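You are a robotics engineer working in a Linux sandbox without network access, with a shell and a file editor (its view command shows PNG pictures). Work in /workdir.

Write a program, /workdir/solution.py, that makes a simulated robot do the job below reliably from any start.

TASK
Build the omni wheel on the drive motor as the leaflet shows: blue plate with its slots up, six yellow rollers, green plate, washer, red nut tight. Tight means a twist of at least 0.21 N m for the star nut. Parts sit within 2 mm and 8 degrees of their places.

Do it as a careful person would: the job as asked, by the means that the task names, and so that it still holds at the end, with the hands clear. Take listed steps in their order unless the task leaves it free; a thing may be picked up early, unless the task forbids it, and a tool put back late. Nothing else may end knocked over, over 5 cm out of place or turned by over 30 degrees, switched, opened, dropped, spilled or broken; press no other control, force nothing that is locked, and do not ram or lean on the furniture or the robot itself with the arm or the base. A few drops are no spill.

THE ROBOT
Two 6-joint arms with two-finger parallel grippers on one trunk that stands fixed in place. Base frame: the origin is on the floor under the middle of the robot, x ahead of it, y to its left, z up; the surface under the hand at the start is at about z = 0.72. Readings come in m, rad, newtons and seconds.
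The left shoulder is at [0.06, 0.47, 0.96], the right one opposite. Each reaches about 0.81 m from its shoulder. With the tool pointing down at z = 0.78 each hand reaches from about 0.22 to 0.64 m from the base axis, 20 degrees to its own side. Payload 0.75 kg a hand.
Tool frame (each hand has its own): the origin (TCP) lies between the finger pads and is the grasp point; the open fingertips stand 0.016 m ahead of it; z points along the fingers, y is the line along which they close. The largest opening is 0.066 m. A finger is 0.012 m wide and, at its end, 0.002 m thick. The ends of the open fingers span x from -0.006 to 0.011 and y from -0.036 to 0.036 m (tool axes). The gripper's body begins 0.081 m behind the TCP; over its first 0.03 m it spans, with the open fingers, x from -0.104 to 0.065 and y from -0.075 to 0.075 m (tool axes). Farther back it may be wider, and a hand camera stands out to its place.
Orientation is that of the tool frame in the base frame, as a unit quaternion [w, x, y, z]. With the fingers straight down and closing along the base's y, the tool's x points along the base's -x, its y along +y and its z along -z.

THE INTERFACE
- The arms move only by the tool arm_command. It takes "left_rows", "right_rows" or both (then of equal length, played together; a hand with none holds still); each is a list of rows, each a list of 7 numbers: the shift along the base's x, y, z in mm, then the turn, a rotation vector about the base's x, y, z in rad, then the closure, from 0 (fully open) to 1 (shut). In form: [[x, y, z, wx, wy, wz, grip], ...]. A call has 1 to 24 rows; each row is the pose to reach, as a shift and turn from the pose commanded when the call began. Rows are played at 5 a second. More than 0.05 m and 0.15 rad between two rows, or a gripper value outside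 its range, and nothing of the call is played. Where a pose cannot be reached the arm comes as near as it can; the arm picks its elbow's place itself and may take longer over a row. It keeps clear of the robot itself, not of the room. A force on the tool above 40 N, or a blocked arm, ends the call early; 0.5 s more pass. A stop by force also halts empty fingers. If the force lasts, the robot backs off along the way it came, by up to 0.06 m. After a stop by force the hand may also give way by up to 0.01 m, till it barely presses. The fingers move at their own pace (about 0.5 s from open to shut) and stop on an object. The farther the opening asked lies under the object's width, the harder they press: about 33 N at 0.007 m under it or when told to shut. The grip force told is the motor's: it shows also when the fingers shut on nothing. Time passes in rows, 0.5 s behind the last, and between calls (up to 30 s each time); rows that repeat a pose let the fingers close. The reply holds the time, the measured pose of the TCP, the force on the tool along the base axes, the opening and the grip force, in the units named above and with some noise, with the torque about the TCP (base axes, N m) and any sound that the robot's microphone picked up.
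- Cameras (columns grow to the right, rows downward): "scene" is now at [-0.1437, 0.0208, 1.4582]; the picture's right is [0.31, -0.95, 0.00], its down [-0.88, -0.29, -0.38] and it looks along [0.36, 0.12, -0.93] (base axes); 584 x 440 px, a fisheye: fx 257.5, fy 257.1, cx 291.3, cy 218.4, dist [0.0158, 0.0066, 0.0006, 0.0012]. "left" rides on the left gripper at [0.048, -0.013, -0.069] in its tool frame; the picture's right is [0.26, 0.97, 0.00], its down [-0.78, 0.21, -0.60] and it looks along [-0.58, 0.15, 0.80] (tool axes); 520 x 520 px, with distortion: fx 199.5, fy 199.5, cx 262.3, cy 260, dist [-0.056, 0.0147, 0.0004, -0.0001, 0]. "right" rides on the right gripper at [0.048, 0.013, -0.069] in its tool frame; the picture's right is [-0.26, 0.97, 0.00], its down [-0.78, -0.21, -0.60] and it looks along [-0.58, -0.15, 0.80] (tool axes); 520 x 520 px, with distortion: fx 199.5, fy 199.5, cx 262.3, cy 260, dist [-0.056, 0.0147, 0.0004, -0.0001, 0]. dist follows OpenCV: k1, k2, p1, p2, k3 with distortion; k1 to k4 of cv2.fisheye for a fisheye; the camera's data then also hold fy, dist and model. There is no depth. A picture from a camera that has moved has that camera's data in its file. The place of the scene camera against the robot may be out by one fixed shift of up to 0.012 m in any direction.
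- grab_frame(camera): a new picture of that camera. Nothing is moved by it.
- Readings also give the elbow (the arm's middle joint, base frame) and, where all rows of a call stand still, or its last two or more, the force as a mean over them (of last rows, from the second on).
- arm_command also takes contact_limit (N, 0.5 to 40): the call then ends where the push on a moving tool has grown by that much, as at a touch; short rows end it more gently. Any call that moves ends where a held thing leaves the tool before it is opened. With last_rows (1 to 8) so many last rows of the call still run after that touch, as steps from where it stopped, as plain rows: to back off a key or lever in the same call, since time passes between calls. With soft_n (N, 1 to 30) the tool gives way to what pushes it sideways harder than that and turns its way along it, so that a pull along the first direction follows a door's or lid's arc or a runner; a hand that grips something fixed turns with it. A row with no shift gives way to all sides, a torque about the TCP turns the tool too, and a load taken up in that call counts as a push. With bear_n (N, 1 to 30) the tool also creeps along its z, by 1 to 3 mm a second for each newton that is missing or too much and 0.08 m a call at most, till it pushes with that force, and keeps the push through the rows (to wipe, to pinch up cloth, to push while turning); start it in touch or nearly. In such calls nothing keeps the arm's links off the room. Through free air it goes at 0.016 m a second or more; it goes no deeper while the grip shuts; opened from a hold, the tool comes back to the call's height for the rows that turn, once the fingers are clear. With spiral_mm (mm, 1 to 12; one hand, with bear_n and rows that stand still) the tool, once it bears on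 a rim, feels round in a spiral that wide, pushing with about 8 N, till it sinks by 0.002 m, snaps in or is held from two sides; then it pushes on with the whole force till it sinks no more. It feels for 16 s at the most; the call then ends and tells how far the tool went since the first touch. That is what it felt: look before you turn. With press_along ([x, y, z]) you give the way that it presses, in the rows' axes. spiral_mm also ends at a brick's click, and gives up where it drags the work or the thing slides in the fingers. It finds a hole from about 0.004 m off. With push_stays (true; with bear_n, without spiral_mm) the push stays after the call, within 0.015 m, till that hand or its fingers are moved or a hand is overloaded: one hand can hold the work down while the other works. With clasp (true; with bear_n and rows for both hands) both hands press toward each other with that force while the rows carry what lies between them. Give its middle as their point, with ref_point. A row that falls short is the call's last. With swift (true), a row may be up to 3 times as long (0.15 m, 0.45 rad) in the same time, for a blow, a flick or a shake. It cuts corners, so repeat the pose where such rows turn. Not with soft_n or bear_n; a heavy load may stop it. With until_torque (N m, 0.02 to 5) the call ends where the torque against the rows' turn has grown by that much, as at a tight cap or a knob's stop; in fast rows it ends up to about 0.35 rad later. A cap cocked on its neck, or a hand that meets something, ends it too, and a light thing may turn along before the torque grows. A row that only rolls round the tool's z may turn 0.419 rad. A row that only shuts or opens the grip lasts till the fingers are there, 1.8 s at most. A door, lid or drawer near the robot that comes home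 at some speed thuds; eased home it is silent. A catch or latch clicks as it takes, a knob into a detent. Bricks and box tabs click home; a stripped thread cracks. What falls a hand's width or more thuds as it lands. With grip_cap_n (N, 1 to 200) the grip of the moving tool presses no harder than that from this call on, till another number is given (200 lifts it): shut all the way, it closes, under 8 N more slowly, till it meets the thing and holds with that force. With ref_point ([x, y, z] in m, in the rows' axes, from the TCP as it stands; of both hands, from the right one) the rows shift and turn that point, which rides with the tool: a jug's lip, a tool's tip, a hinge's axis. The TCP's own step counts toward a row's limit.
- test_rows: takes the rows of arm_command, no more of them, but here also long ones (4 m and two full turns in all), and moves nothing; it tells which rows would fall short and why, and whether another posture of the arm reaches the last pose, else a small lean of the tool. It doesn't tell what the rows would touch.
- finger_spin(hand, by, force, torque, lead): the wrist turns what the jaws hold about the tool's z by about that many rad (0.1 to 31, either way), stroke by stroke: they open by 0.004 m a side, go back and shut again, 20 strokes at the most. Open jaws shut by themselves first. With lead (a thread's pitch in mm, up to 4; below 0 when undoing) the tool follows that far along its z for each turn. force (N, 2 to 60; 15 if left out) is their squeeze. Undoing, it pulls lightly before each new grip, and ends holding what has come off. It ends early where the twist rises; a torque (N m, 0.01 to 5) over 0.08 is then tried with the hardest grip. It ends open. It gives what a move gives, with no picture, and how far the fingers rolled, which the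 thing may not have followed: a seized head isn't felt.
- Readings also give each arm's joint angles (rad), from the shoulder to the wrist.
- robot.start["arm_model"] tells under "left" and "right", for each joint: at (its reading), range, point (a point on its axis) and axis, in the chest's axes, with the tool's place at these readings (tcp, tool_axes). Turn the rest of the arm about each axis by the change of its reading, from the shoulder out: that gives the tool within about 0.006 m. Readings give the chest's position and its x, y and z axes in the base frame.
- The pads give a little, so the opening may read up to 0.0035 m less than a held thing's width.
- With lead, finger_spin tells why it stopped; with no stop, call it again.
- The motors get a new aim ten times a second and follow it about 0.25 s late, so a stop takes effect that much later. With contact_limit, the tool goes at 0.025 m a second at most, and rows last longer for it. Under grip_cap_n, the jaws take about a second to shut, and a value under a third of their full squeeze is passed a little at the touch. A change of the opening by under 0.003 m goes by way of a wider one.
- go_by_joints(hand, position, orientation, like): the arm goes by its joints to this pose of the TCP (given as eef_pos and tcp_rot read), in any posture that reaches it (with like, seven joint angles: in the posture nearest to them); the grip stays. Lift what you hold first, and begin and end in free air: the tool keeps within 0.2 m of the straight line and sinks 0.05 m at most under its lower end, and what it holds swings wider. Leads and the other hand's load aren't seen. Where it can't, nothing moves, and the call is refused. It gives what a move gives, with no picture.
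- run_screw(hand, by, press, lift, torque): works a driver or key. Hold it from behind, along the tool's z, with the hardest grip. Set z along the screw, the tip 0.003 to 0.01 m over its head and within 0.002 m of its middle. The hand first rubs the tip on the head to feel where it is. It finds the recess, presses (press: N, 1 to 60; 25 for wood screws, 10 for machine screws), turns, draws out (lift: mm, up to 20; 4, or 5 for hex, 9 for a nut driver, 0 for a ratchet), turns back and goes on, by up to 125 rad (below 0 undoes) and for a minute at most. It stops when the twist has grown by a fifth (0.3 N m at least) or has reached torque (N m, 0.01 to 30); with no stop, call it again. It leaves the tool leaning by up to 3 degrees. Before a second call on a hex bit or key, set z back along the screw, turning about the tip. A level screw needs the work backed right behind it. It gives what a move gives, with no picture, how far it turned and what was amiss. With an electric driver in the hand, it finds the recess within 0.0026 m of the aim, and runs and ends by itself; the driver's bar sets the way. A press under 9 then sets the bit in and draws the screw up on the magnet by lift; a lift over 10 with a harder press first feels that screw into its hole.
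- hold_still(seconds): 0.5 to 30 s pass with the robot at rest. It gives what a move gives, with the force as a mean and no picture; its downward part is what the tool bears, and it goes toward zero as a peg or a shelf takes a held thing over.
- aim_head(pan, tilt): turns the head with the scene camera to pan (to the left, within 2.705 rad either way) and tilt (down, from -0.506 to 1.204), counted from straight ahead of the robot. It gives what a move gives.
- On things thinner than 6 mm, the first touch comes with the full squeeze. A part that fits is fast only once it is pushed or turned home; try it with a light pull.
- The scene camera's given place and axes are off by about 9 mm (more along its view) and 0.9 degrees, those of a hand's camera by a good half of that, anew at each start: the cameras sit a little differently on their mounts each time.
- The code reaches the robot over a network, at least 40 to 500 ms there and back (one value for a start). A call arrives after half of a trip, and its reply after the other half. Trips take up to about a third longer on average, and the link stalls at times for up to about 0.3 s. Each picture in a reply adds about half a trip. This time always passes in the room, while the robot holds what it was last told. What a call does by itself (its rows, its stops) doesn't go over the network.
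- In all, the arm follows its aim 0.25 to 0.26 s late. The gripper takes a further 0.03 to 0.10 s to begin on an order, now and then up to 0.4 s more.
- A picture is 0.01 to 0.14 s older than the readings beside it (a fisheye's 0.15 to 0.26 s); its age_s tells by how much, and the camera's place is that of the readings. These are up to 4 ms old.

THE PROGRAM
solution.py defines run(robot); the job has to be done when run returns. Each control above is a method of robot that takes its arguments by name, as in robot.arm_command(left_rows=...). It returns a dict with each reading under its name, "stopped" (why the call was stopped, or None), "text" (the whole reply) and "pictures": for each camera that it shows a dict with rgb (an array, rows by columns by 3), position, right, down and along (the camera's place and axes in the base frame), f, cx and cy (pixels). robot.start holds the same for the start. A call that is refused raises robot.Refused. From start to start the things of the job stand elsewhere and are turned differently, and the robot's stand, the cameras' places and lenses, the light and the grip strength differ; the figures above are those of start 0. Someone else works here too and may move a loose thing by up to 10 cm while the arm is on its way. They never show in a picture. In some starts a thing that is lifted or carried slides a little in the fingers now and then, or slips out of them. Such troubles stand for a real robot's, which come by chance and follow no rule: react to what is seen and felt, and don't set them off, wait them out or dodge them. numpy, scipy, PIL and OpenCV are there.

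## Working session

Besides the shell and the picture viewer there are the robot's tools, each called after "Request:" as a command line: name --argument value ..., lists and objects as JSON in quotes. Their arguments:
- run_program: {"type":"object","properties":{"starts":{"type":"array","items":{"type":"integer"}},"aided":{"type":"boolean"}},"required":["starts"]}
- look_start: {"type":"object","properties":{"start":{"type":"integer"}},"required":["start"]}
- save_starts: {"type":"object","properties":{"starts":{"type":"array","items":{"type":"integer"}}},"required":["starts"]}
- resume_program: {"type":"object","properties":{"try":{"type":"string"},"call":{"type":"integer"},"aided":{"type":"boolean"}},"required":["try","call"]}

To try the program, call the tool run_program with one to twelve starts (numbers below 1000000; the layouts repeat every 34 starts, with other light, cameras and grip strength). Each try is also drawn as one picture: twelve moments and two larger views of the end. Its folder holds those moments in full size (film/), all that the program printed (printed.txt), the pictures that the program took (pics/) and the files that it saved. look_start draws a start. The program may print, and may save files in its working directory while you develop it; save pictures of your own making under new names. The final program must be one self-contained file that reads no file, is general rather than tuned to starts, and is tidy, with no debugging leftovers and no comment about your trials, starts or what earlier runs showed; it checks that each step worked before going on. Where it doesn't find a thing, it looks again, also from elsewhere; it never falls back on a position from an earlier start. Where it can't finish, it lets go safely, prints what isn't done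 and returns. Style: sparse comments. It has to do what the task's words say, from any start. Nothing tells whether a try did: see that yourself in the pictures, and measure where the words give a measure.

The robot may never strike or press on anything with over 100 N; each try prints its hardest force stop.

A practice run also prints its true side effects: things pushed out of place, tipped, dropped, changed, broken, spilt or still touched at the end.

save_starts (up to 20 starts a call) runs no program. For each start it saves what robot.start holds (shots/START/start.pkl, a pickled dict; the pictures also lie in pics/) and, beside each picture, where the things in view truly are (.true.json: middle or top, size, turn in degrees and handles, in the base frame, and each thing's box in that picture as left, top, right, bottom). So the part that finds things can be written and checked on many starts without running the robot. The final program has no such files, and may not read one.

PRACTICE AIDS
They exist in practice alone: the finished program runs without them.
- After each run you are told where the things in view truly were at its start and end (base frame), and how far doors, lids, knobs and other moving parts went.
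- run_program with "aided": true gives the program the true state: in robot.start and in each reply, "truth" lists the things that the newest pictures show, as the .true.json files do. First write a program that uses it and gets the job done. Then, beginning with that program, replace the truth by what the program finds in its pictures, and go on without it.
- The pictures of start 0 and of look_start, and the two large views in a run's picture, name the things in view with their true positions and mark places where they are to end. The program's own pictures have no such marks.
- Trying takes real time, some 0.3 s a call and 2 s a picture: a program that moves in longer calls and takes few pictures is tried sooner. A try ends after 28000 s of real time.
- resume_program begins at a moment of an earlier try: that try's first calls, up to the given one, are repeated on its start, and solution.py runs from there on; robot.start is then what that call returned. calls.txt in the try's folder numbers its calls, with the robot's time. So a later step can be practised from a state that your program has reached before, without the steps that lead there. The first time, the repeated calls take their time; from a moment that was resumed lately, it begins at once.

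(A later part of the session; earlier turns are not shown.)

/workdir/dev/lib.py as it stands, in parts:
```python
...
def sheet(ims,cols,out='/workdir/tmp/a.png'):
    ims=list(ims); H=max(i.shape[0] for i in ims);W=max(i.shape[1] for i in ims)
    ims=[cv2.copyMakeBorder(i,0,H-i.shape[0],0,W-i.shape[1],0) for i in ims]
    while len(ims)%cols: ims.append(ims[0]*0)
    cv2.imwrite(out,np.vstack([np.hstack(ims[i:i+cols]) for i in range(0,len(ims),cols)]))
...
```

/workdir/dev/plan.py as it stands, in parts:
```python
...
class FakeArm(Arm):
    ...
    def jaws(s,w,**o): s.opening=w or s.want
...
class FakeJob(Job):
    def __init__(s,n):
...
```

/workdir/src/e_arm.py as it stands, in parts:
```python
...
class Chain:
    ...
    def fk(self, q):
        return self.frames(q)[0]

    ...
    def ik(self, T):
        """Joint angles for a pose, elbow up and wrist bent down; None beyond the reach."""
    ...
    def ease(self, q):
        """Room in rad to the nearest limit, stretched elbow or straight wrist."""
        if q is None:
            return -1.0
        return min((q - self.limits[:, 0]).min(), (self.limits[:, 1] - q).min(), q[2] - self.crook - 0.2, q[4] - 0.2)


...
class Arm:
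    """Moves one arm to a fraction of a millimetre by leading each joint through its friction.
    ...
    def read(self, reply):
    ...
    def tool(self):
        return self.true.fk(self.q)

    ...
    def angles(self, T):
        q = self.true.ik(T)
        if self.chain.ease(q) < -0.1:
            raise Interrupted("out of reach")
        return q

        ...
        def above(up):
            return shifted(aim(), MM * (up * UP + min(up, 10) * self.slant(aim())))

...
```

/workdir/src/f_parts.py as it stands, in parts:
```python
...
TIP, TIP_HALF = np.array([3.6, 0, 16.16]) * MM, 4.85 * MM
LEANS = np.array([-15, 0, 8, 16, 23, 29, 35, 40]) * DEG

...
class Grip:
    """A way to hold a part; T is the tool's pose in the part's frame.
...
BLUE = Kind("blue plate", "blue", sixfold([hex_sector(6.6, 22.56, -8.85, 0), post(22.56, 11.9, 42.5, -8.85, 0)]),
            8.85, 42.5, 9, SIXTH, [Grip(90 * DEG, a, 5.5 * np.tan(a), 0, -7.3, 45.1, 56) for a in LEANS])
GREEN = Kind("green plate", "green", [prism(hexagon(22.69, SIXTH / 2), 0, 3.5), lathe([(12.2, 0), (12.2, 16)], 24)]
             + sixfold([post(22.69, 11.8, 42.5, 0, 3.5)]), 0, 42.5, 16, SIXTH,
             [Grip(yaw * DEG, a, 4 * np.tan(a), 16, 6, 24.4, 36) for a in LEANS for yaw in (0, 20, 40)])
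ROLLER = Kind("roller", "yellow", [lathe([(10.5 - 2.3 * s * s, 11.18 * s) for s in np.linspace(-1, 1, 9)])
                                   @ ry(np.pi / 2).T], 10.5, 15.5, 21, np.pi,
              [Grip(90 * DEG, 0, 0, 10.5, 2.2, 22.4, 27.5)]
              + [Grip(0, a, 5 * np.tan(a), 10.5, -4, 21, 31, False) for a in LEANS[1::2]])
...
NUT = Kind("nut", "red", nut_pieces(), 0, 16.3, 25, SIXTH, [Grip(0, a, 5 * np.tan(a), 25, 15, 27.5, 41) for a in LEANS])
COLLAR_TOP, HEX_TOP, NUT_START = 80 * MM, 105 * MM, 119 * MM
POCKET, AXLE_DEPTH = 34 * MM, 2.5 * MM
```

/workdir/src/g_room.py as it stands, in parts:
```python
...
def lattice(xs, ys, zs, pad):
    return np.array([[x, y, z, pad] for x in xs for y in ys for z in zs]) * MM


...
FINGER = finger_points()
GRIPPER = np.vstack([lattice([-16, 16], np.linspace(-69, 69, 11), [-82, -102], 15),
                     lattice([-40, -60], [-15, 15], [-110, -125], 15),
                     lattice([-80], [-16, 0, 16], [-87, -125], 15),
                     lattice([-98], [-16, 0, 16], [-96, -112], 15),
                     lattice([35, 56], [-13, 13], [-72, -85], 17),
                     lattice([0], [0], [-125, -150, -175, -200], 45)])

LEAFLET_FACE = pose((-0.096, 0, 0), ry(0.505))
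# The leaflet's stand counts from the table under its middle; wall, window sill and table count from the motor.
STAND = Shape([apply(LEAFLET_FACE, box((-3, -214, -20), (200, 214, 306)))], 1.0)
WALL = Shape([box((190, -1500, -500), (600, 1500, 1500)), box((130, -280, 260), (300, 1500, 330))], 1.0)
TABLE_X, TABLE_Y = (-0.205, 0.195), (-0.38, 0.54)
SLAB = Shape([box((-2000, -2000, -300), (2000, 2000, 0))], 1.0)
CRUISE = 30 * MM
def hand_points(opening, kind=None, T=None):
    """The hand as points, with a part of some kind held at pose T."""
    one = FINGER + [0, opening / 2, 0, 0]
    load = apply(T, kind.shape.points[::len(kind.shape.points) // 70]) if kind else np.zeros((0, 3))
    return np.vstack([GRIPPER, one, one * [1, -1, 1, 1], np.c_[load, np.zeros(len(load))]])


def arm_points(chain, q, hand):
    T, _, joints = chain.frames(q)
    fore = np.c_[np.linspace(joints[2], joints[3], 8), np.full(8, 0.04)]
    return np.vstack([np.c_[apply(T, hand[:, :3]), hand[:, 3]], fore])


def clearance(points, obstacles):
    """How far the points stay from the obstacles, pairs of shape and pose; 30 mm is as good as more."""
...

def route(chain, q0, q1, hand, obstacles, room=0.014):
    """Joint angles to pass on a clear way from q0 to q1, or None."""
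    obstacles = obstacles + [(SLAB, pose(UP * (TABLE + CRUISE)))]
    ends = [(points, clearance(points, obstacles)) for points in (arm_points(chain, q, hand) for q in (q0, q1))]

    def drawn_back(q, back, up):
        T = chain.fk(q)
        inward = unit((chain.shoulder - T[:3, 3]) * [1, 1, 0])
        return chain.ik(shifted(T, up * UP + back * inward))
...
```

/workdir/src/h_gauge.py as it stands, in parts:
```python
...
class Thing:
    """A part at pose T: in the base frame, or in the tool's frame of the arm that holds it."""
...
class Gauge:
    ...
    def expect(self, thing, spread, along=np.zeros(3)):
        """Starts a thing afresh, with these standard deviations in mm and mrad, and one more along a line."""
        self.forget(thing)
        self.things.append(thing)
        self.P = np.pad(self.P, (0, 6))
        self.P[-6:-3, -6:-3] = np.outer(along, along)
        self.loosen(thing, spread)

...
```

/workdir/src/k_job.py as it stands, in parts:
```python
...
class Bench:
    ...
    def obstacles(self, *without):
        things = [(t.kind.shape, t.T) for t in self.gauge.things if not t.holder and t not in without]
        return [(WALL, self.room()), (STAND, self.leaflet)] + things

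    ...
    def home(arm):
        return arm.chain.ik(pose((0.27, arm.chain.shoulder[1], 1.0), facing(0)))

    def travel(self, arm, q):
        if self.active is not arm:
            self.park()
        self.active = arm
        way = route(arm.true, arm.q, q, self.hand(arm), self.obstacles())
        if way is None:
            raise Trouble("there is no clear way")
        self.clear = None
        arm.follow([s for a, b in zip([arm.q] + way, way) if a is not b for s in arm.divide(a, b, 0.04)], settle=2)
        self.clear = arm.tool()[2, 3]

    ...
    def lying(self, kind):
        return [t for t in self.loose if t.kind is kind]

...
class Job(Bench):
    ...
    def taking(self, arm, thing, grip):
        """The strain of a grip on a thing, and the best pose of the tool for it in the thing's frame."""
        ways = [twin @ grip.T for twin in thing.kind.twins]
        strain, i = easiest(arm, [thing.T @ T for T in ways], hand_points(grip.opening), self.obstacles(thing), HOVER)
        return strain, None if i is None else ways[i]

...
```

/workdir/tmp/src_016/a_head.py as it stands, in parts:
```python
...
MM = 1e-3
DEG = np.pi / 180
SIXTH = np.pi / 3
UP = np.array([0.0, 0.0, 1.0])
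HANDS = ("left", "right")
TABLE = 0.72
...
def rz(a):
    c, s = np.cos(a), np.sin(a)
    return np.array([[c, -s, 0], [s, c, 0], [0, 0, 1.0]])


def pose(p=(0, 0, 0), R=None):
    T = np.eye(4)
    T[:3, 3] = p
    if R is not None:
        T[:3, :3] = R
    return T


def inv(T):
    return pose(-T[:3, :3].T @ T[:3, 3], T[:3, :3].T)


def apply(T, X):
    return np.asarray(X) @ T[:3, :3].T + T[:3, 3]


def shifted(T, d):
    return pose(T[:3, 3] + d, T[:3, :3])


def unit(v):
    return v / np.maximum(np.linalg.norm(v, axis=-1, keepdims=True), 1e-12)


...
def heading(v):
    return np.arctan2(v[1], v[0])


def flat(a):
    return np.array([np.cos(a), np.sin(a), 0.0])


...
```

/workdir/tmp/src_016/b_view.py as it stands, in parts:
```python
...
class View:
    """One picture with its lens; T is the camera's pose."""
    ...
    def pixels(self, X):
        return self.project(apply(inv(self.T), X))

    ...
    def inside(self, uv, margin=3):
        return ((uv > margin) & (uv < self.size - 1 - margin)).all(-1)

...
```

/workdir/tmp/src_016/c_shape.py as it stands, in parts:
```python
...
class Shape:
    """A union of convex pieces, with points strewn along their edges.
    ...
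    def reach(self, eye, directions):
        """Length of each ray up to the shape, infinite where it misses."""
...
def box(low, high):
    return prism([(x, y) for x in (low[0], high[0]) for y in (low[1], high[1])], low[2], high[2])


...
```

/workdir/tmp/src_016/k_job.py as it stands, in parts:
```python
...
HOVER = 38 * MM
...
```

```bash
            arm, thing, _, seat = ways[pair]
            astray = thing.T[2, 3] > TABLE + 0.05
            return astray, best[pair] < RELAY, arm is self.active, np.linalg.norm(seat.place()[:3, 3] - arm.true.shoulder)

        return ways[max(pairs, key=urgency)]

    def free_spots(self, kind, arms):
        """Bare places on the table with room for a part, those handiest for the arms first."""
        X, free = bare_table(self.head_view, self.room())
        for p, radius in [(t.T[:3, 3], t.kind.radius) for t in self.gauge.things if not t.holder] + self.blocked:
            free = np.minimum(free, np.linalg.norm((X - p)[:, :2], axis=1) - radius)
        free = np.minimum(free, STAND.depth(apply(inv(self.leaflet), X))) - kind.radius
        cost = sum(np.maximum(np.linalg.norm((X - arm.true.shoulder)[:, :2], axis=1), 0.53) for arm in arms)
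        cost = np.where((free > 0.004) & on_table(self.room(), X, 0.045), cost - 4 * np.minimum(free, 0.025), np.inf)
        while cost.min() < np.inf:
            p = X[cost.argmin()]
            cost[np.linalg.norm(X - p, axis=1) < 0.03] = np.inf
            yield p

    def stopover(self, arm, seats):
        """A place on the table for the part in the hand, from which it can be taken to one of the seats."""
        kind = arm.held.kind
        onward = [(min([np.inf] + [self.placing(other, seat, grip, grip.T)[0] for seat in seats]), other, grip)
                  for other in self.arms for grip in kind.grips if grip.final]
        onward = sorted((way for way in onward if way[0] < np.inf), key=lambda way: way[0])
        best = (np.inf, None, None)
        for n, p in enumerate(self.free_spots(kind, [arm] + [way[1] for way in onward[:1]])):
            for turn in kind.turns[::2]:
                seat = Seat(kind, None, pose(p + kind.rest * UP, rot(turn)), (9, 5, 2, -1, -4), 7)
                put, twin = self.placing(arm, seat, arm.grip, inv(arm.held.T))
                total = put + (RELAY if onward else 0)
                for strain, other, grip in onward:
                    if put + strain + 1 < min(total, best[0]):
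                        total = min(total, put + strain + self.taking(other, Thing(kind, seat.T), grip)[0])
                best = min(best, (total, seat, twin), key=lambda b: b[0])
            if best[0] < 5 + 0.6 * n:
                break
        L("stopover", best[0], n, best[1] and best[1].T[:3, 3])
        if best[1] is None:
            raise Hopeless(f"there is no place to set the {kind.name} down")
        return best[1:]

    # ------------------------------------------------------------ handling

    def close_in(self, arm, thing, grip, choice):
        """Brings the open fingers around a thing; choice() gives the tool's pose in its frame."""
        arm.jaws(grip.opening)
        for looks in range(5):
            way = choice()
            if way is None:
                raise Trouble(f"the {thing.kind.name} can't be gripped that way")
            above = shifted(thing.T @ way, HOVER * UP)
            if np.abs(gap(arm.tool(), above) / np.repeat([0.005, 0.2], 3)).max() > 1:
                self.travel(arm, arm.angles(above))
            elif looks:
                break
            self.look_for(arm, thing)
        arm.land(lambda: shifted(thing.T @ way, 2 * MM * UP), TIP, grip.depth / MM + 2,
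                 lambda: self.look_for(arm, thing), 1.0 * MM)
        arm.slide(apply(thing.T @ way, TIP), TIP, 0.1, False)

    def squeeze(self, arm, kind, grip):
        arm.jaws(0)
        L("closed", arm.opening, arm.squeeze)
        if not -5 * MM < arm.opening - grip.width < 2 * MM:
            arm.jaws(grip.opening)
            raise Trouble(f"the grip on the {kind.name} failed")

    def fetch(self, arm, thing, grip):
        self.setbacks.append((arm, grip, thing.T[:3, 3]))
        self.close_in(arm, thing, grip, lambda: self.taking(arm, thing, grip)[1])
        self.squeeze(arm, thing.kind, grip)
        self.setbacks.pop()
        self.drop(thing)
        thing.T = inv(arm.tool()) @ thing.T
        thing.T[1, 3] = 0
        thing.holder, arm.held, arm.grip = arm, thing, grip
        self.gauge.expect(thing, [1, 0.4, 1, 30, 60, 30])
        arm.glide(shifted(arm.tool(), HOVER * UP), free=False)
        self.look_down(arm)

    def look_for(self, arm, thing):
        if not self.gauge.track(self.picture(arm), thing):
            if thing in self.loose:
                self.lose(thing)
            raise Trouble(f"the {thing.kind.name} is no longer where it was")
        L("seen", thing)

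    def look_down(self, arm, seat=None):
        """Measures the part in the hand and what it is to go on."""
        view = self.picture(arm)
        if not self.gauge.track(view, arm.held) and (seat is None or seat.base):
            raise Trouble(f"the {arm.held.kind.name} can't be made out in the hand")
        L("held", mmdeg(min((gap(pose(), arm.held.T @ w @ arm.grip.T) for w in arm.held.kind.twins), key=lambda d: np.linalg.norm(d[3:]))), arm.held)
        if seat and seat.base:
            self.gauge.measure(view, self.motor, 0.45)
            if seat.base is not self.motor and not self.gauge.track(view, seat.base):
                raise Trouble(f"the {seat.base.kind.name} can't be made out")

    def lower(self, arm, seat, twin):
        """Takes the part in the hand down to its seat."""
        thing = arm.held

        def aim(up):
            return seat.tool(twin @ inv(thing.T), up)

        self.travel(arm, arm.angles(aim(seat.hover)))
        self.look_down(arm, seat)
        arm.land(lambda: aim(seat.stages[0]), thing.T[:3, 3], 8, lambda: self.look_down(arm, seat),
                 (0.65 if seat.base else 2) * MM)
        for up in seat.stages[1:]:
            goal = apply(aim(up), thing.T[:3, 3])
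            for _ in range(3):
                arm.slide(goal, thing.T[:3, 3], 0.2, False)
                short = thing.place()[2, 3] - goal[2]
                if short < 0.7 * MM:
                    break
            if short > 1.6 * MM:
                arm.relax()
                break
        L("down", (thing.place()[2, 3] - apply(aim(0), thing.T[:3, 3])[2]) / MM)
        if thing.place()[2, 3] - apply(aim(0), thing.T[:3, 3])[2] > seat.slack:
            raise Trouble(f"the {thing.kind.name} doesn't go down")

    def let_go(self, arm, seat):
        thing = arm.held
        arm.jaws(arm.grip.width + 5 * MM)
        thing.T, thing.holder, arm.held = thing.place(), None, None
        if seat.base:
            thing.T[2, 3] = seat.place()[2, 3]
        self.gauge.tie(thing, seat.base or self.motor, [1, 1, 2, 30, 30, 40])
        self.loose.append(thing)
        arm.glide(shifted(arm.tool(), seat.hover * UP), free=False)
        arm.jaws(arm.WIDE)
        view = self.picture(arm)
        if seat.base and seat.base is not self.motor:
            self.gauge.track(view, seat.base)
        if not self.gauge.track(view, thing):
            self.lose(thing)
            raise Trouble(f"the {thing.kind.name} is not where it was set down")
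        return thing

    def set_aside(self, arm, seats):
        seat, twin = self.stopover(arm, seats)
        self.blocked.append((seat.T[:3, 3], 0.0))
        self.lower(arm, seat, twin)
        self.blocked.pop()
        self.let_go(arm, seat)

    def look_around(self, things, swing):
        """Measures the motor and things on it from one side."""
        p = self.motor.T[:3, 3] + HEX_TOP * UP
        arm = self.nearest(p)
        arm.jaws(arm.WIDE)
        view = self.look_at(arm, p, 0.075, swing)
        self.gauge.measure(view, self.motor, 0.45)
        return [t for t in things if self.gauge.in_sight(view, t) > 0.5 and not self.gauge.track(view, t)]

    def enter(self, thing, seats):
        """Counts a part as built if it sits on one of the seats."""
        for seat in seats:
            if seat.part is None and np.linalg.norm((seat.place() - thing.T)[:3, 3]) < 0.012 and seat.holds(thing):
                seat.part = thing
                self.loose.remove(thing)
                return True
        return False

    def step(self, seats):
        """Takes one part a step nearer to one of these empty seats."""
        arm, kind = self.active, seats[0].kind
        if not (arm and arm.held):
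            self.search(kind, len(seats))
            if any(self.enter(thing, seats) for thing in self.lying(kind)):
                return
            arm, thing, grip, self.plan = self.choose(self.lying(kind), seats)
            L("plan", arm.name, thing, kind.grips.index(grip), seats.index(self.plan))
            self.fetch(arm, thing, grip)
            L("checkpoint", self)
        if arm.grip.final and self.fails % 4 < 3:
            for seat in sorted(seats, key=lambda s: s is not self.plan):
                _, twin = self.placing(arm, seat, arm.grip, inv(arm.held.T))
                if twin is not None:
                    return self.put(arm, seat, twin)
        self.set_aside(arm, seats)
        raise Trouble(f"the {kind.name} has to be gripped anew")

    def put(self, arm, seat, twin):
        self.lower(arm, seat, twin)
        thing = self.let_go(arm, seat)
        for swing in (0.8, -0.8):
            if self.enter(thing, [seat]):
                return
            self.gauge.loosen(thing, [1, 1, 2, 40, 40, 40])
            self.look_around([seat.base, thing][seat.base is self.motor:], swing)
        if not self.enter(thing, [seat]):
            raise Trouble(f"the {thing.kind.name} doesn't sit right")

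    def recover(self):
        """Gets the hand clear after a step that went wrong."""
        arm = self.active
        if arm is None:
            return
        arm.rest()
        if arm.held and arm.opening < arm.grip.width - 5 * MM:
            self.lose(arm.held)
            arm.held = None
        if self.clear and self.clear - arm.tool()[2, 3] > 8 * MM:
            arm.glide(pose(np.r_[arm.tool()[:2, 3], self.clear], arm.tool()[:3, :3]), free=False)

    def persist(self, action, *args):
        """Repeats an action till it goes through."""
        for self.fails in range(14):
            try:
                if self.fails:
                    self.recover()
                L("checkpoint", self)
                return action(*args)
            except (Trouble, Interrupted, self.robot.Refused) as trouble:
                L("trouble", trouble)
                reason = trouble
        raise Hopeless(reason)

    def seats_for(self, kind):
        if kind is BLUE:
            return [Seat(kind, self.motor, pose((COLLAR_TOP + BLUE.rest) * UP, rz(SIXTH / 2)), (26.5, 22, 12, 0))]
        plate = self.seats[0].part
        if kind is ROLLER:
            pocket = pose((POCKET, 0, -AXLE_DEPTH), rz(np.pi / 2))
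            return [Seat(kind, plate, twin @ pocket, (12.5, 7, 0), floor=AXLE_DEPTH / MM) for twin in BLUE.twins]
        if kind is GREEN:
            return [Seat(kind, plate, pose(), (17.5, 13, 7, 3, 0))]
        if kind is WASHER:
            return [Seat(kind, self.motor, pose(HEX_TOP * UP), (21.5, 16, 8, 0), floor=0)]
        return [Seat(kind, self.motor, pose(NUT_START * UP), (8, 3, 0, -2), 2.5, twins=WASHER.twins)]

    def mount(self, kind):
        if all(seat.kind is not kind for seat in self.seats):
            self.seats += self.seats_for(kind)
        while empty := [seat for seat in self.seats if seat.kind is kind and seat.part is None]:
            self.persist(self.step, empty)

    def build(self):
        self.begin()
        for kind in (BLUE, ROLLER, GREEN, WASHER, NUT):
            self.mount(kind)

E
sed -i 's/^COLLAR_TOP, HEX_TOP, SHAFT_TOP = .*/COLLAR_TOP, HEX_TOP, NUT_START = 80 * MM, 105 * MM, 119 * MM/' src/f_parts.py
python3 - <<'E'
s=open('/workdir/dev/xl.py').read()
s=s[:s.index("def main(job)")]+'''def main(job): job.build()
def resume(job):
    for kind in (BLUE,ROLLER,GREEN,WASHER,NUT): job.mount(kind)
class _Stop(BaseException): pass
_CAP=[1900,14]
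'''
s=s.replace("    except Exception:\n        L(traceback","    except BaseException:\n        L(traceback").replace("print(traceback.format_exc()[-160:])","print(traceback.format_exc().splitlines()[-1][-100:])")
s=s.replace("    else: _LOG.append(f'{r.n:4d} {r.clock:5.0f} '+' '.join(map(_show,a)))","    else: _LOG.append(f'{r.n:4d} {r.clock:5.0f} '+' '.join(map(_show,a))); r.troubles+=a[0]=='trouble' and 'anew' not in str(a[1])")
s=s.replace("s.truth=None\n","s.truth=None; s.troubles=0\n",1)
s=s.replace("            s.n+=1; r=f(**k)","            if s.clock>_CAP[0] or s.troubles>_CAP[1]: raise _Stop('cap')\n            s.n+=1; r=f(**k)")
s=s.replace("        p.dump(a[1:]);","        v=a[1].head_view; v.maps={}; v.rgb=v.rgb.astype(np.uint8); p.dump(a[1:]); v.rgb=v.rgb.astype(np.float32);")
s=s.replace("r.job=state[0]; resume","r.job=state[0]; r.job.head_view.rgb=r.job.head_view.rgb.astype(np.float32); resume")
s=s.replace("'calls',r.n)","'calls',r.n,'troubles',r.troubles)")
open('/workdir/dev/xl.py','w').write(s)
E
cat > dev/plan.py <<'E'
"""planner dry run on the true layouts: python3 dev/plan.py 0 1 2 ..."""
exec(open('/workdir/dev/lib.py').read())
import traceback
def layout(s):
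    T={}
    for f in glob.glob(f'/workdir/shots/{s}/pics/*.true.json'):
        for k,v in truth(json.load(open(f))).items():
            for t in v:
                if all(np.linalg.norm(np.subtract(t['centre'],u['centre']))>0.005 for u in T.get(k,[])): T.setdefault(k,[]).append(t)
    h=T['roller holder'][0]['centre']; l=T.get('wheel leaflet',[dict(centre=[h[0]+.186,h[1]+.105],yaw=-90)])[0]
    m=np.round((np.array(l['centre'][:2])-[0.087,0.288]-[0,0.015])/0.05)*0.05+[0,0.015]
    return T,pose([*m,TABLE]),pose([*l['centre'][:2],TABLE],rz((l['yaw']+90)*DEG))
NAMES={'slotted plate':(BLUE,4),'wheel roller':(ROLLER,0),'cover plate':(GREEN,-8),'thick washer':(WASHER,-2.5),'star nut':(NUT,-12)}
class FakeArm(Arm):
    def follow(s,path,free=True,settle=0,**o): s.q=s.sent=path[-1]
    def slide(s,goal,point,lax=0,free=True): s.q=s.angles(shifted(s.tool(),goal-apply(s.tool(),point)))
    def jaws(s,w,**o): s.opening=w or s.want
    def rest(s): pass
class FakeJob(Job):
    def __init__(s,n):
        class R: Refused=ZeroDivisionError
        R.start=pickle.load(open(f'/workdir/shots/{n}/start.pkl','rb')); Job.__init__(s,R)
        for a in s.arms: a.__class__=FakeArm; a.q=s.home(a)
        s.T,M,s.leaflet=layout(n); s.motor=Thing(MOTOR,M); s.gauge.expect(s.motor,[1]*6)
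        s.gauge.track=s.gauge.measure=lambda *a:True; s.gauge.in_sight=lambda *a:1
        for arm in s.arms:
            for d,sw in ((0.15,0.0),(0.11,0.8),(0.11,-0.8)): s.look_at(arm,M[:3,3]+0.06*UP,d,sw)
        s.margin=0
        for nm,(kind,dz) in NAMES.items():
            for t in s.T.get(nm,[]):
                th=Thing(kind,pose(t['centre']+dz*MM*UP,rz(t['yaw']*DEG))); s.gauge.expect(th,[1]*6); s.loose.append(th)
        s.first=[(t.T[:3,3],t.kind.radius) for t in s.loose]
        while len(s.lying(ROLLER))<6:
            th=Thing(ROLLER,pose(next(s.free_spots(ROLLER,s.arms[:1]))+0.0105*UP,rz(1.0))); s.gauge.expect(th,[1]*6); s.loose.append(th)
    def picture(s,arm): return None
    def search(s,kind,wanted):
        if not s.lying(kind): raise Hopeless('lost')
    def squeeze(s,arm,kind,grip): arm.opening=grip.width
def bare_table(view,room):
    step=4*MM; x,y=np.meshgrid(np.arange(*TABLE_X,step),np.arange(*TABLE_Y,step)); X=apply(room,np.dstack([x,y,0*x])); bare=np.ones(x.shape,bool)
    for nm in ('roller holder','plate holder'):
        t=job.T[nm][0]; P=apply(inv(pose(t['centre'],rz(t['yaw']*DEG))),X); bare&=(np.abs(P[...,:2])>np.array(t['size'][:2])/2+0.004).any(-1)
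    for p,r in job.first: bare&=np.linalg.norm((X-p)[...,:2],axis=-1)>r
    return X.reshape(-1,3),step*ndimage.distance_transform_edt(np.pad(bare,1))[1:-1,1:-1].ravel()
def mmdeg(d): return 0
OUT=[]
def L(*a):
    if a[0]=='plan': OUT.append(f"{a[2].kind.name[0]}{a[1][0].upper()}{a[3]}")
    if a[0]=='strokes': OUT.append(str(a[1:]))
    if a[0]=='stopover': OUT.append(f"[{a[1]:.0f},{a[2]}]")
    if a[0]=='choose' and np.min(a[1])>999: OUT.append(str([((t.T[:3,3]-job.motor.T[:3,3])*1e3).round().tolist()+[round(heading(t.T[:3,0])/DEG)] for t in job.lying(job.seats[-1].kind)]))
    if a[0]=='trouble' and 'anew' not in str(a[1]) and '!'+str(a[1]) not in OUT[-2:]: OUT.append('!'+str(a[1]))
if __name__=='__main__' and sys.argv[0].endswith('plan.py'):
  for n in map(int,sys.argv[1:]):
    OUT.clear(); t0=time.time(); job=FakeJob.__new__(FakeJob)
    try:
        job.__init__(n)
        for kind in (BLUE,ROLLER,GREEN,WASHER,NUT):
            try: job.mount(kind)
            except Hopeless as e:
                OUT.append('HOPELESS '+str(e))
                for a in job.arms:
                    if a.held: job.drop(a.held); a.held=None
                    a.q=job.home(a)
                job.active=None
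                for seat in job.seats:
                    if not seat.part: seat.part=Thing(seat.kind,seat.place()); job.gauge.expect(seat.part,[1]*6)
        if hasattr(job,'plan_strokes'): job.plan_strokes(job.seats[-1].part)
    except Exception as e: OUT.append(traceback.format_exc()[-500:])
    print(n,job.motor.T[:2,3],' '.join(OUT),round(time.time()-t0),flush=True)
E
(python3 dev/plan.py $(seq 0 2 33) > tmp/p0.txt 2>&1 &  python3 dev/plan.py $(seq 1 2 33) > tmp/p1.txt 2>&1; wait); sort -n tmp/p0.txt tmp/p1.txt | cut -c1-330
```

```text
Still running in the background as job /tmp/bash_jobs.1000/bf42ec384376 (pid 5370).
```

```bash
cd /workdir && sort -n tmp/p0.txt tmp/p1.txt | cut -c1-400
```

```text
0 [0.45  0.015] bR3 rR0 rL0 rL0 rL0 rL0 rL0 gR13 !there is no clear way gR12 gR14 !there is no clear way gR2 [4,0] gR2 wR0 nR4 80
1 [0.5   0.015] bR4 rR0 rL0 rL0 rL0 rR4 !there is no clear way rR4 rR4 !there is no clear way rR4 rR4 !there is no clear way rR4 rR4 !there is no clear way rR4 rR4 !there is no clear way rR4 rR4 !there is no clear way rR4 rR4 !there is no clear way rR4 HOPELESS there is no clear way gR16 !there is no clear way gR15 gR13 !there is no clear way gR12 gR14 !there is no clear way gR17 gR19 !there is no
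2 [0.45  0.065] bR5 rR0 rL0 rL0 rL0 rL0 rR3 !there is no clear way rR4 [5,1] rL0 gR17 wR5 [[158.0, -100.0, 0.0, -98]] !the nut is out of reach HOPELESS lost 76
3 [0.45  0.265] bL1 rL0 rL0 rL0 rL0 rL0 rL0 gL13 !there is no clear way gL0 wL3 nL3 77
4 [ 0.4   -0.135] bR0 rR0 rR0 rR0 rL0 rL0 rL1 [4,0] rR0 gR0 wR0 nR2 85
5 [0.5   0.015] bR5 rR0 rR0 rR0 rL0 rL0 rL0 gR13 !there is no clear way gR17 wR4 [[102.0, -35.0, 0.0, -172]] !the nut is out of reach HOPELESS lost 63
6 [0.45  0.065] bL5 rL0 rL0 rL0 rL0 rL0 rL0 gR13 !there is no clear way gR16 wR5 nR5 76
7 [ 0.45  -0.035] bR3 rR0 rR0 rR0 !there is no clear way rR0 rR0 !there is no clear way rR0 rR0 !there is no clear way rL0 rL0 rR0 !there is no clear way rR0 rR0 !there is no clear way rR1 [3,0] rR0 [[135.0, 13.0, 10.0, 13]] !the roller is out of reach HOPELESS lost gR10 wR0 nR0 75
8 [ 0.5   -0.085] bR3 rR0 rR0 rL0 rL0 [4,0] rR0 rR4 [5,1] rR0 rL1 [5,0] rR0 gR17 !there is no clear way gR18 gR15 !there is no clear way gR16 gR20 !there is no clear way gR21 gR0 !there is no clear way gR23 gR19 !there is no clear way gR17 gR18 !there is no clear way gR15 gR16 !there is no clear way gR20 HOPELESS there is no clear way wR0 nR2 81
9 [0.45  0.165] bL3 rL0 rL0 rL0 rL0 rL0 [[94.0, -5.0, 10.0, 56]] !the roller is out of reach HOPELESS lost gR13 !there is no clear way gR12 gR17 !there is no clear way gR14 gR20 [4,0] gL8 wL6 nL1 55
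10 [ 0.45  -0.035] bR3 rR0 rL0 rL0 rL0 rL0 rR2 [4,0] rR0 gR0 wR0 nR6 !there is no clear way nR7 nR5 !there is no clear way nR6 nR7 !there is no clear way nR5 nR6 !there is no clear way nR7 nR5 !there is no clear way nR6 nR7 !there is no clear way nR5 nR6 !there is no clear way nR7 HOPELESS there is no clear way 88
11 [ 0.45  -0.035] bR3 rR0 rR0 rL0 rL0 rR2 !there is no clear way rR3 [4,0] rR0 [[149.0, -12.0, 10.0, -60]] !the roller is out of reach HOPELESS lost gR0 wR0 nR2 57
12 [ 0.45  -0.035] bR3 rR0 rR0 rR0 rR0 rR0 rL0 gR0 wR0 nR2 68
13 [ 0.5   -0.135] bR2 rR0 rR0 rR0 rL0 [4,0] rR0 rL0 [4,0] rR0 [[119.0, -24.0, 10.0, -177]] !the roller is out of reach HOPELESS lost gR7 wR2 nR0 58
14 [ 0.45  -0.035] bR3 rR0 rR0 rR0 rL0 [[-35.0, 34.0, 21.0, 7], [109.0, -44.0, 10.0, 31]] !the roller is out of reach HOPELESS lost gR2 wR0 nR2 44
15 [ 0.45  -0.135] bR0 rR0 rR0 rR0 rR0 rL0 rL0 [4,0] rR0 gR20 !there is no clear way gR23 gR18 !there is no clear way gR21 gR20 !there is no clear way gR23 gR18 !there is no clear way gR21 gR20 !there is no clear way gR23 gR18 !there is no clear way gR21 gR20 !there is no clear way gR23 HOPELESS there is no clear way wR2 nR2 88
```

```bash
cd /workdir && kill -- -$(cat /tmp/bash_jobs.1000/bf42ec384376/pid); cat > tmp/v.py <<'E'
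exec(open('dev/plan.py').read().split("if __name__")[0])
job=FakeJob.__new__(FakeJob); job.__init__(0)
arm=job.arms[1]; th=job.lying(GREEN)[0]; grip=GREEN.grips[13]
_,way=job.taking(arm,th,grip); arm.jaws(grip.opening); q1=arm.angles(shifted(th.T@way,HOVER*UP)); q0=job.home(arm)
hand=job.hand(arm); obs=job.obstacles()+[(SLAB, pose(UP * (TABLE + CRUISE)))]
def rep(q): P=arm_points(arm.true,q,hand); return [round(float(clearance(P,[o]))*1e3) for o in obs],round(arm.chain.ease(q),2)
print(rep(q1))
for q in np.linspace(q0,q1,12): print(arm.true.fk(q)[:3,3],rep(q))
print(route(arm.true,q0,q1,hand,job.obstacles()))
arm.held=th; th.T=inv(way); th.holder=arm; hand=job.hand(arm); obs=job.obstacles()+[(SLAB, pose(UP * (TABLE + CRUISE)))]
print(rep(q1))
T=arm.true.fk(q1); inward=unit((arm.true.shoulder - T[:3, 3]) * [1, 1, 0])
for back,up in [(0, 0.03), (0.03, 0.05), (0.0, 0.08), (0.06, 0.08), (0.05, 0.14), (0.12, 0.06), (0.12, 0.14)]:
    q=arm.true.ik(shifted(T,up*UP+back*inward)); print(back,up,rep(q) if q is not None else None)
E
python3 tmp/v.py
```

```text
([15, 30, 30, 30, 30, 30, 30, 30, 30, 30, 28, 30, 30, 14], np.float64(0.4))
[ 0.27 -0.47  1.  ] ([30, 30, 30, 30, 30, 30, 30, 30, 30, 30, 30, 30, 30, 30], np.float64(0.81))
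[ 0.3095 -0.4541  0.9986] ([30, 30, 30, 30, 30, 30, 30, 30, 30, 30, 30, 30, 30, 30], np.float64(0.87))
[ 0.3484 -0.4345  0.9933] ([30, 30, 30, 30, 30, 30, 30, 30, 30, 30, 30, 30, 30, 30], np.float64(0.94))
[ 0.3857 -0.4114  0.9841] ([30, 30, 30, 30, 30, 30, 30, 30, 30, 30, 30, 30, 30, 30], np.float64(0.99))
[ 0.4209 -0.385   0.971 ] ([30, 30, 30, 30, 30, 30, 30, 30, 30, 30, 30, 30, 30, 30], np.float64(0.93))
[ 0.4532 -0.3557  0.954 ] ([30, 30, 30, 30, 30, 30, 30, 30, 30, 30, 30, 30, 30, 30], np.float64(0.86))
[ 0.482  -0.3239  0.9334] ([15, 30, 30, 30, 30, 30, 30, 30, 30, 30, 30, 30, 30, 30], np.float64(0.8))
[ 0.5067 -0.2902  0.9091] ([-11, 30, 30, 30, 30, 30, 30, 30, 30, 30, 30, 30, 30, 30], np.float64(0.73))
[ 0.5269 -0.2552  0.8816] ([-27, 30, 30, 30, 30, 30, 30, 30, 30, 30, 30, 30, 30, 30], np.float64(0.67))
[ 0.5422 -0.2195  0.8511] ([-23, 30, 30, 30, 30, 30, 30, 30, 30, 30, 30, 30, 30, 30], np.float64(0.6))
[ 0.5523 -0.1838  0.8178] ([2, 30, 30, 30, 30, 30, 30, 30, 30, 30, 30, 30, 30, 30], np.float64(0.51))
[ 0.5572 -0.149   0.7822] ([15, 30, 30, 30, 30, 30, 30, 30, 30, 30, 28, 30, 30, 14], np.float64(0.4))
None
([15, 30, 30, 30, 30, 30, 30, 30, 30, 30, 30, 30, 8], np.float64(0.4))
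0 0.03 ([7, 30, 30, 30, 30, 30, 30, 30, 30, 30, 30, 30, 30], np.float64(0.45))
0.03 0.05 ([-9, 30, 30, 30, 30, 30, 30, 30, 30, 30, 30, 30, 30], np.float64(0.49))
0.0 0.08 ([-34, 30, 30, 30, 30, 30, 30, 30, 30, 30, 30, 30, 30], np.float64(0.53))
0.06 0.08 ([13, 30, 30, 30, 30, 30, 30, 30, 30, 30, 30, 30, 30], np.float64(0.49))
0.05 0.14 ([4, 30, 30, 30, 30, 30, 30, 30, 30, 30, 30, 30, 30], np.float64(0.67))
0.12 0.06 ([30, 30, 30, 30, 30, 30, 30, 30, 30, 30, 30, 30, 30], np.float64(0.33))
0.12 0.14 ([30, 30, 30, 30, 30, 30, 30, 30, 30, 30, 30, 30, 30], np.float64(0.55))
```

```bash
cd /workdir
cat > tmp/v.py <<'E'
exec(open('dev/lib.py').read())
ims=[]
for s in (0,3,9,13,21,26):
    st=pickle.load(open(f'shots/{s}/start.pkl','rb'))
    class R: start=st
    v=View(st['pictures']['scene'])
    for h in HANDS:
        a=Arm(R,h); T=a.tool(); c=v.pixels(apply(T,[-0.02,0,-0.08]))
        if not v.inside(c,40): continue
        z=4; M=np.array([[z,0,200-z*c[0]],[0,z,200-z*c[1]]]); im=cv2.warpAffine((np.clip(v.rgb/255,0,1)**0.5*255).astype(np.uint8)[:,:,::-1].copy(),M,(400,400),flags=cv2.INTER_CUBIC)
        for p in GRIPPER[:-4]:
            X=apply(T,p[:3]); u=v.pixels(X)*z+M[:,2]; cv2.circle(im,tuple(u.astype(int).tolist()),int(p[3]/np.linalg.norm(X-v.T[:3,3])*257*z),(0,0,255) if p[0]<-0.03 else (0,200,0),1)
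        ims.append(im)
sheet(ims[:8],4)
E
python3 tmp/v.py
```

```text
(no output)
```

View /workdir/tmp/a.png

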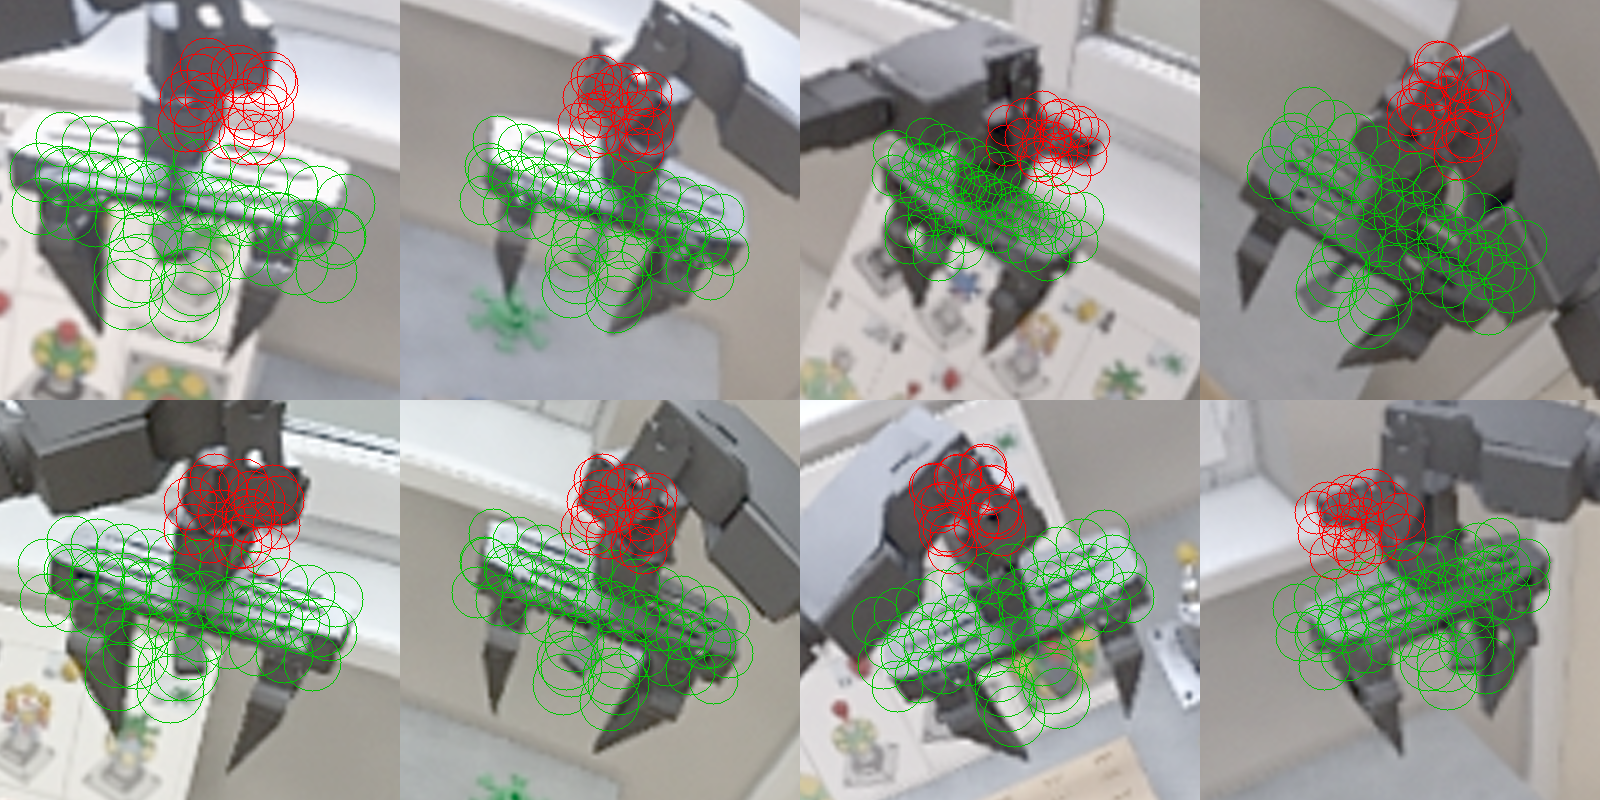

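```bash
cd /workdir && cat > dev/sub.py <<'E'
def sub(f,a,b):
    f=f if '/' in f else __import__('glob').glob(f'/workdir/src/{f}_*.py')[0]
    s=open(f).read(); assert s.count(a)==1,(f,s.count(a),a); open(f,'w').write(s.replace(a,b))
def cut(f,a,b,new):
    """replace from a up to (not including) b; b=None: to the end"""
    f=f if '/' in f else __import__('glob').glob(f'/workdir/src/{f}_*.py')[0]
    s=open(f).read(); i=s.index(a); j=s.index(b,i) if b else len(s); open(f,'w').write(s[:i]+new+s[j:])
E
python3 - <<'E'
exec(open('/workdir/dev/sub.py').read())
cut('g','GRIPPER = ','\nLEAFLET_FACE','''GRIPPER = np.vstack([lattice([-13, 13], np.linspace(-67, 67, 11), [-86, -103], 12),
                     lattice([-35, -55], [-13, 13], [-108, -125], 14),
                     lattice([-73, -93], [-13, 13], [-91, -115], 14),
                     lattice([35, 54], [-13, 13], [-74, -85], 14),
                     lattice([0], [0], [-135, -155, -178, -200], 42)])
''')
sub('g','WALL = Shape([box((190, -1500, -500), (600, 1500, 1500)), box((130, -280, 260), (300, 1500, 330))], 1.0)','WALL = Shape([box((193, -1500, -500), (600, 1500, 1500)), box((135, -275, 270), (300, 1500, 325))], 1.0)')
cut('g','def route(',None,'''def route(chain, q0, q1, hand, obstacles, room=0.018):
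    """Joint angles to pass on a clear way from q0 to q1, or None."""
    obstacles = obstacles + [(SLAB, pose(UP * (TABLE + CRUISE)))]
    ends = [(points, clearance(points, obstacles)) for points in (arm_points(chain, q, hand) for q in (q0, q1))]

    def clear(a, b):
        n = 2 + int(np.abs(b - a) @ [60, 60, 40, 20, 20, 10])
        points = np.array([arm_points(chain, q, hand) for q in np.linspace(a, b, n)])
        # Close to either end the way may be as narrow as it is there.
        need = room
        for end, slack in ends:
            away = np.linalg.norm(points[:, :, :3] - end[:, :3], axis=-1).max(1)
            need = np.minimum(need, min(slack, room) - 0.002 + 0.08 * away)
        return (clearance(points, obstacles) >= need).all()

    def exits(q):
        """Ways out of a pose, each a step longer than the one before."""
        T, found = chain.fk(q), [(0.0, [q])]
        inward, rises = unit((chain.shoulder - T[:3, 3]) * [1, 1, 0]), (0.0, 0.025, 0.07, 0.14)
        offsets = [up * UP for up in rises[1:]] + [back * way + up * UP for way in (inward, flat(np.pi), flat(-1.9))
                                                   for back in (0.05, 0.11, 0.2) for up in rises]
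        for d in sorted(offsets, key=np.linalg.norm):
            s = chain.ik(shifted(T, d))
            if chain.ease(s) > 0 and clearance(arm_points(chain, s, hand), obstacles) > 0:
                way = next((way for _, way in found[:1] + found[:0:-1][:4] if clear(way[-1], s)), None)
                found += [(np.linalg.norm(d) + 0.05 * len(way), way + [s])] if way else []
        return found

    if clear(q0, q1):
        return [q1]
    firsts, lasts = exits(q0), exits(q1)
    for _, a, b in sorted(((c0 + c1, a, b) for c0, a in firsts for c1, b in lasts), key=lambda w: w[0]):
        if clear(a[-1], b[-1]):
            return a[1:] + b[::-1]
    return None


def easiest(arm, poses, hand, obstacles, rise=0.0, most_lean=47 * DEG):
    """The strain and the index of the least awkward of some poses of the tool, each reached from above."""
    ranked = []
    for i, T in enumerate(poses):
        lean = np.arccos(np.clip(-T[2, 2], -1, 1))
        ease = arm.chain.ease(arm.true.ik(T)) if lean < most_lean else 0
        if ease > 0.08:
            ranked.append((2 * lean ** 2, ease, i))
    best = (np.inf, None)
    body = np.r_[:len(GRIPPER), len(hand):len(hand) + 8]
    for strain, ease, i in sorted(ranked, key=lambda r: r[0] + 0.35 / r[1]):
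        if strain + 0.35 / ease + 0.4 >= best[0]:
            break
        qs = [arm.true.ik(shifted(poses[i], s * rise * UP)) for s in ((0, 0.15, 0.45, 1) if rise else (0,))]
        ease = min(map(arm.chain.ease, qs))
        if ease < 0.08:
            continue
        points = np.array([arm_points(arm.true, q, hand) for q in qs])
        # Boards and things not yet seen are lower than this.
        wide = min(clearance(points[:, body], obstacles).min(), 3 * ((points[0, body] @ [0, 0, 1, -1]).min() - TABLE - 0.017))
        fine = clearance(np.delete(points, body, 1), obstacles).min() if wide > 1 * MM else 0
        if fine > 0.3 * MM and points[0, :, 2].min() > TABLE - 0.5 * MM:
            best = min(best, (strain + 0.35 / ease + 0.012 / (wide + 0.002) + 0.002 / (fine + 0.001), i))
    return best


''')
sub('k','zip([arm.q] + way, way) if a is not b for s','zip([arm.q] + way, way) for s')
sub('f','LEANS = np.array([-15, 0, 8, 16, 23, 29, 35, 40]) * DEG','LEANS = np.array([-15, 0, 8, 16, 23, 29, 35, 40, 45]) * DEG')
E
cat > dev/reach.py <<'E'
exec(open('/workdir/dev/plan.py').read().split("if __name__")[0])
for n in map(int,sys.argv[1:]):
    job=FakeJob.__new__(FakeJob); job.__init__(n); M=job.motor.T; out=[]
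    def best(t): return min((job.taking(a,t,g)[0],a.name[0],i) for a in job.arms for i,g in enumerate(t.kind.grips))
    near=[t for t in job.loose if (t.T-M)[0,3]>-0.06]
    bare={t:best(t) for t in near}
    B=M@pose((COLLAR_TOP+BLUE.rest)*UP,rz(SIXTH/2))
    for k,T in [(BLUE,B),(GREEN,B)]+[(ROLLER,B@w@pose((POCKET,0,-AXLE_DEPTH),rz(np.pi/2))) for w in BLUE.twins]: job.gauge.expect(Thing(k,T),[1]*6)
    for t in near:
        b=best(t)
        if b[0]>6: out.append(f"{t.kind.name}{((t.T-M)[:3,3]*1e3).round().astype(int).tolist()} {heading(t.T[:3,0])/DEG:.0f}: bare {bare[t][0]:.1f}{bare[t][1]}{bare[t][2]} wheel {b[0]:.1f}{b[1]}{b[2]}")
    if out: print(n,M[:2,3],' | '.join(out),flush=True)
E
cat > dev/par.sh <<'E'
# dev/par.sh script : run over all layouts on 2 cores
cd /workdir; (python3 $1 $(seq 0 2 33) > tmp/p0.txt 2>&1 &  python3 $1 $(seq 1 2 33) > tmp/p1.txt 2>&1; wait); sort -n tmp/p0.txt tmp/p1.txt | cut -c1-400
E
time sh dev/par.sh dev/reach.py
```

```text
1 [0.5   0.015] roller[61, 9, 13] -175: bare infl0 wheel infl0
5 [0.5   0.015] nut[102, -35, 0] -172: bare infl0 wheel infl0
7 [ 0.45  -0.035] roller[135, 13, 10] 13: bare 5.7r4 wheel infl0
9 [0.45  0.165] roller[94, -5, 10] 56: bare 3.0l1 wheel infl0
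11 [ 0.45  -0.035] roller[149, -12, 10] -60: bare 4.0r0 wheel 7.4r0
13 [ 0.5   -0.135] roller[119, -24, 10] -177: bare 3.3r3 wheel infl0
14 [ 0.45  -0.035] roller[-35, 34, 21] 7: bare 3.2l2 wheel infl0
16 [ 0.5   -0.135] roller[104, 30, 10] -73: bare 5.7r3 wheel infl0
19 [ 0.55  -0.085] roller[41, -13, 19] 169: bare 6.2r1 wheel infl0
21 [ 0.45  -0.035] roller[45, 25, 18] -161: bare infl0 wheel infl0 | nut[123, 35, 0] 80: bare infl0 wheel infl0
23 [0.45  0.065] roller[121, -13, 10] 85: bare infl0 wheel infl0 | roller[116, 27, 10] 104: bare infl0 wheel infl0
25 [ 0.45  -0.035] roller[39, -26, 18] 52: bare infl0 wheel infl0
26 [0.45  0.165] roller[98, 15, 10] -129: bare infl0 wheel infl0
30 [0.45  0.165] roller[103, -30, 10] 37: bare 2.3l0 wheel infl0 | green plate[143, -168, 0] 51: bare infl0 wheel infl0
33 [ 0.45  -0.135] roller[42, -8, 18] -11: bare 3.4r2 wheel infl0 | roller[90, 43, 10] 56: bare 4.6r3 wheel infl0
real	4m32.042s
user	8m20.968s
sys	0m4.351s
```

```bash
cd /workdir
cat > tmp/v.py <<'E'
exec(open('dev/plan.py').read().split("if __name__")[0])
import collections
for n,kind,at in [(30,GREEN,(143,-168)),(5,NUT,(102,-35)),(21,NUT,(123,35)),(1,ROLLER,(61,9)),(21,ROLLER,(45,25)),(23,ROLLER,(121,-13)),(23,ROLLER,(116,27)),(25,ROLLER,(39,-26)),(26,ROLLER,(98,15))]:
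    job=FakeJob.__new__(FakeJob); job.__init__(n); M=job.motor.T
    t=min(job.lying(kind),key=lambda t:np.linalg.norm((t.T-M)[:2,3]*1e3-at)); obs=job.obstacles(t); names=['wall','stand']+[x.kind.name for x in job.gauge.things if x is not t]
    res=[]
    for arm in job.arms:
        for yaw in np.arange(0,360,10):
            for lean in range(0,50,5):
                g=Grip(yaw*DEG,lean*DEG,4*np.tan(lean*DEG),*{GREEN:(16,6,24,36),NUT:(25,15,27,41),ROLLER:(10,-4,21,33)}[kind]); T=pose(t.T[:3,3])@g.T
                qs=[arm.true.ik(shifted(T,s*HOVER*UP)) for s in (0,.45,1)]; e=min(map(arm.chain.ease,qs))
                if e<0.08: continue
                P=np.array([arm_points(arm.true,q,hand_points(g.opening)) for q in qs]); c=[clearance(P,[o]).min() for o in obs]
                res.append((round(min(c)*1e3),names[np.argmin(c)],arm.name[0],int(yaw),lean,round(float(e),2),round(float((P[0,:len(GRIPPER)]@[0,0,1,-1]).min()-TABLE)*1e3)))
    res.sort(reverse=True); print(n,kind.name,at,len(res),sum(r[0]>1 for r in res),res[:4])
E
python3 tmp/v.py
```

```text
30 green plate (143, -168) 0 0 []
5 nut (102, -35) 3 2 [(12, 'motor', 'r', 50, 45, 0.09, 33), (4, 'motor', 'r', 40, 45, 0.08, 33), (-8, 'motor', 'r', 30, 45, 0.1, 33)]
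21 nut (123, 35) 14 3 [(8, 'stand', 'r', 40, 40, 0.11, 41), (8, 'motor', 'r', 50, 40, 0.11, 41), (2, 'motor', 'r', 60, 45, 0.11, 33), (1, 'motor', 'r', 50, 45, 0.08, 33)]
1 roller (61, 9) 23 0 [(-13, 'motor', 'l', 350, 40, 0.1, 35), (-15, 'stand', 'l', 340, 40, 0.15, 35), (-15, 'motor', 'l', 340, 45, 0.17, 27), (-16, 'motor', 'r', 50, 45, 0.09, 27)]
21 roller (45, 25) 103 0 [(-9, 'motor', 'r', 100, 35, 0.1, 48), (-9, 'motor', 'r', 10, 30, 0.19, 55), (-10, 'stand', 'r', 30, 15, 0.08, 75), (-10, 'motor', 'r', 100, 45, 0.1, 32)]
23 roller (121, -13) 30 0 [(-2, 'stand', 'l', 330, 25, 0.1, 54), (-2, 'stand', 'l', 320, 25, 0.1, 54), (-2, 'motor', 'l', 350, 30, 0.09, 47), (-2, 'motor', 'l', 340, 30, 0.13, 47)]
23 roller (116, 27) 57 0 [(-16, 'stand', 'l', 10, 35, 0.14, 40), (-17, 'stand', 'l', 10, 30, 0.12, 47), (-18, 'stand', 'l', 10, 25, 0.09, 54), (-20, 'motor', 'l', 10, 40, 0.15, 32)]
25 roller (39, -26) 141 4 [(4, 'motor', 'r', 120, 25, 0.1, 62), (4, 'motor', 'r', 120, 20, 0.1, 69), (3, 'wall', 'r', 120, 30, 0.09, 55), (2, 'motor', 'r', 120, 10, 0.08, 81)]
26 roller (98, 15) 206 3 [(6, 'motor', 'l', 40, 25, 0.22, 54), (6, 'motor', 'l', 40, 20, 0.23, 61), (2, 'stand', 'l', 50, 20, 0.18, 61), (1, 'motor', 'l', 50, 25, 0.17, 54)]
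```

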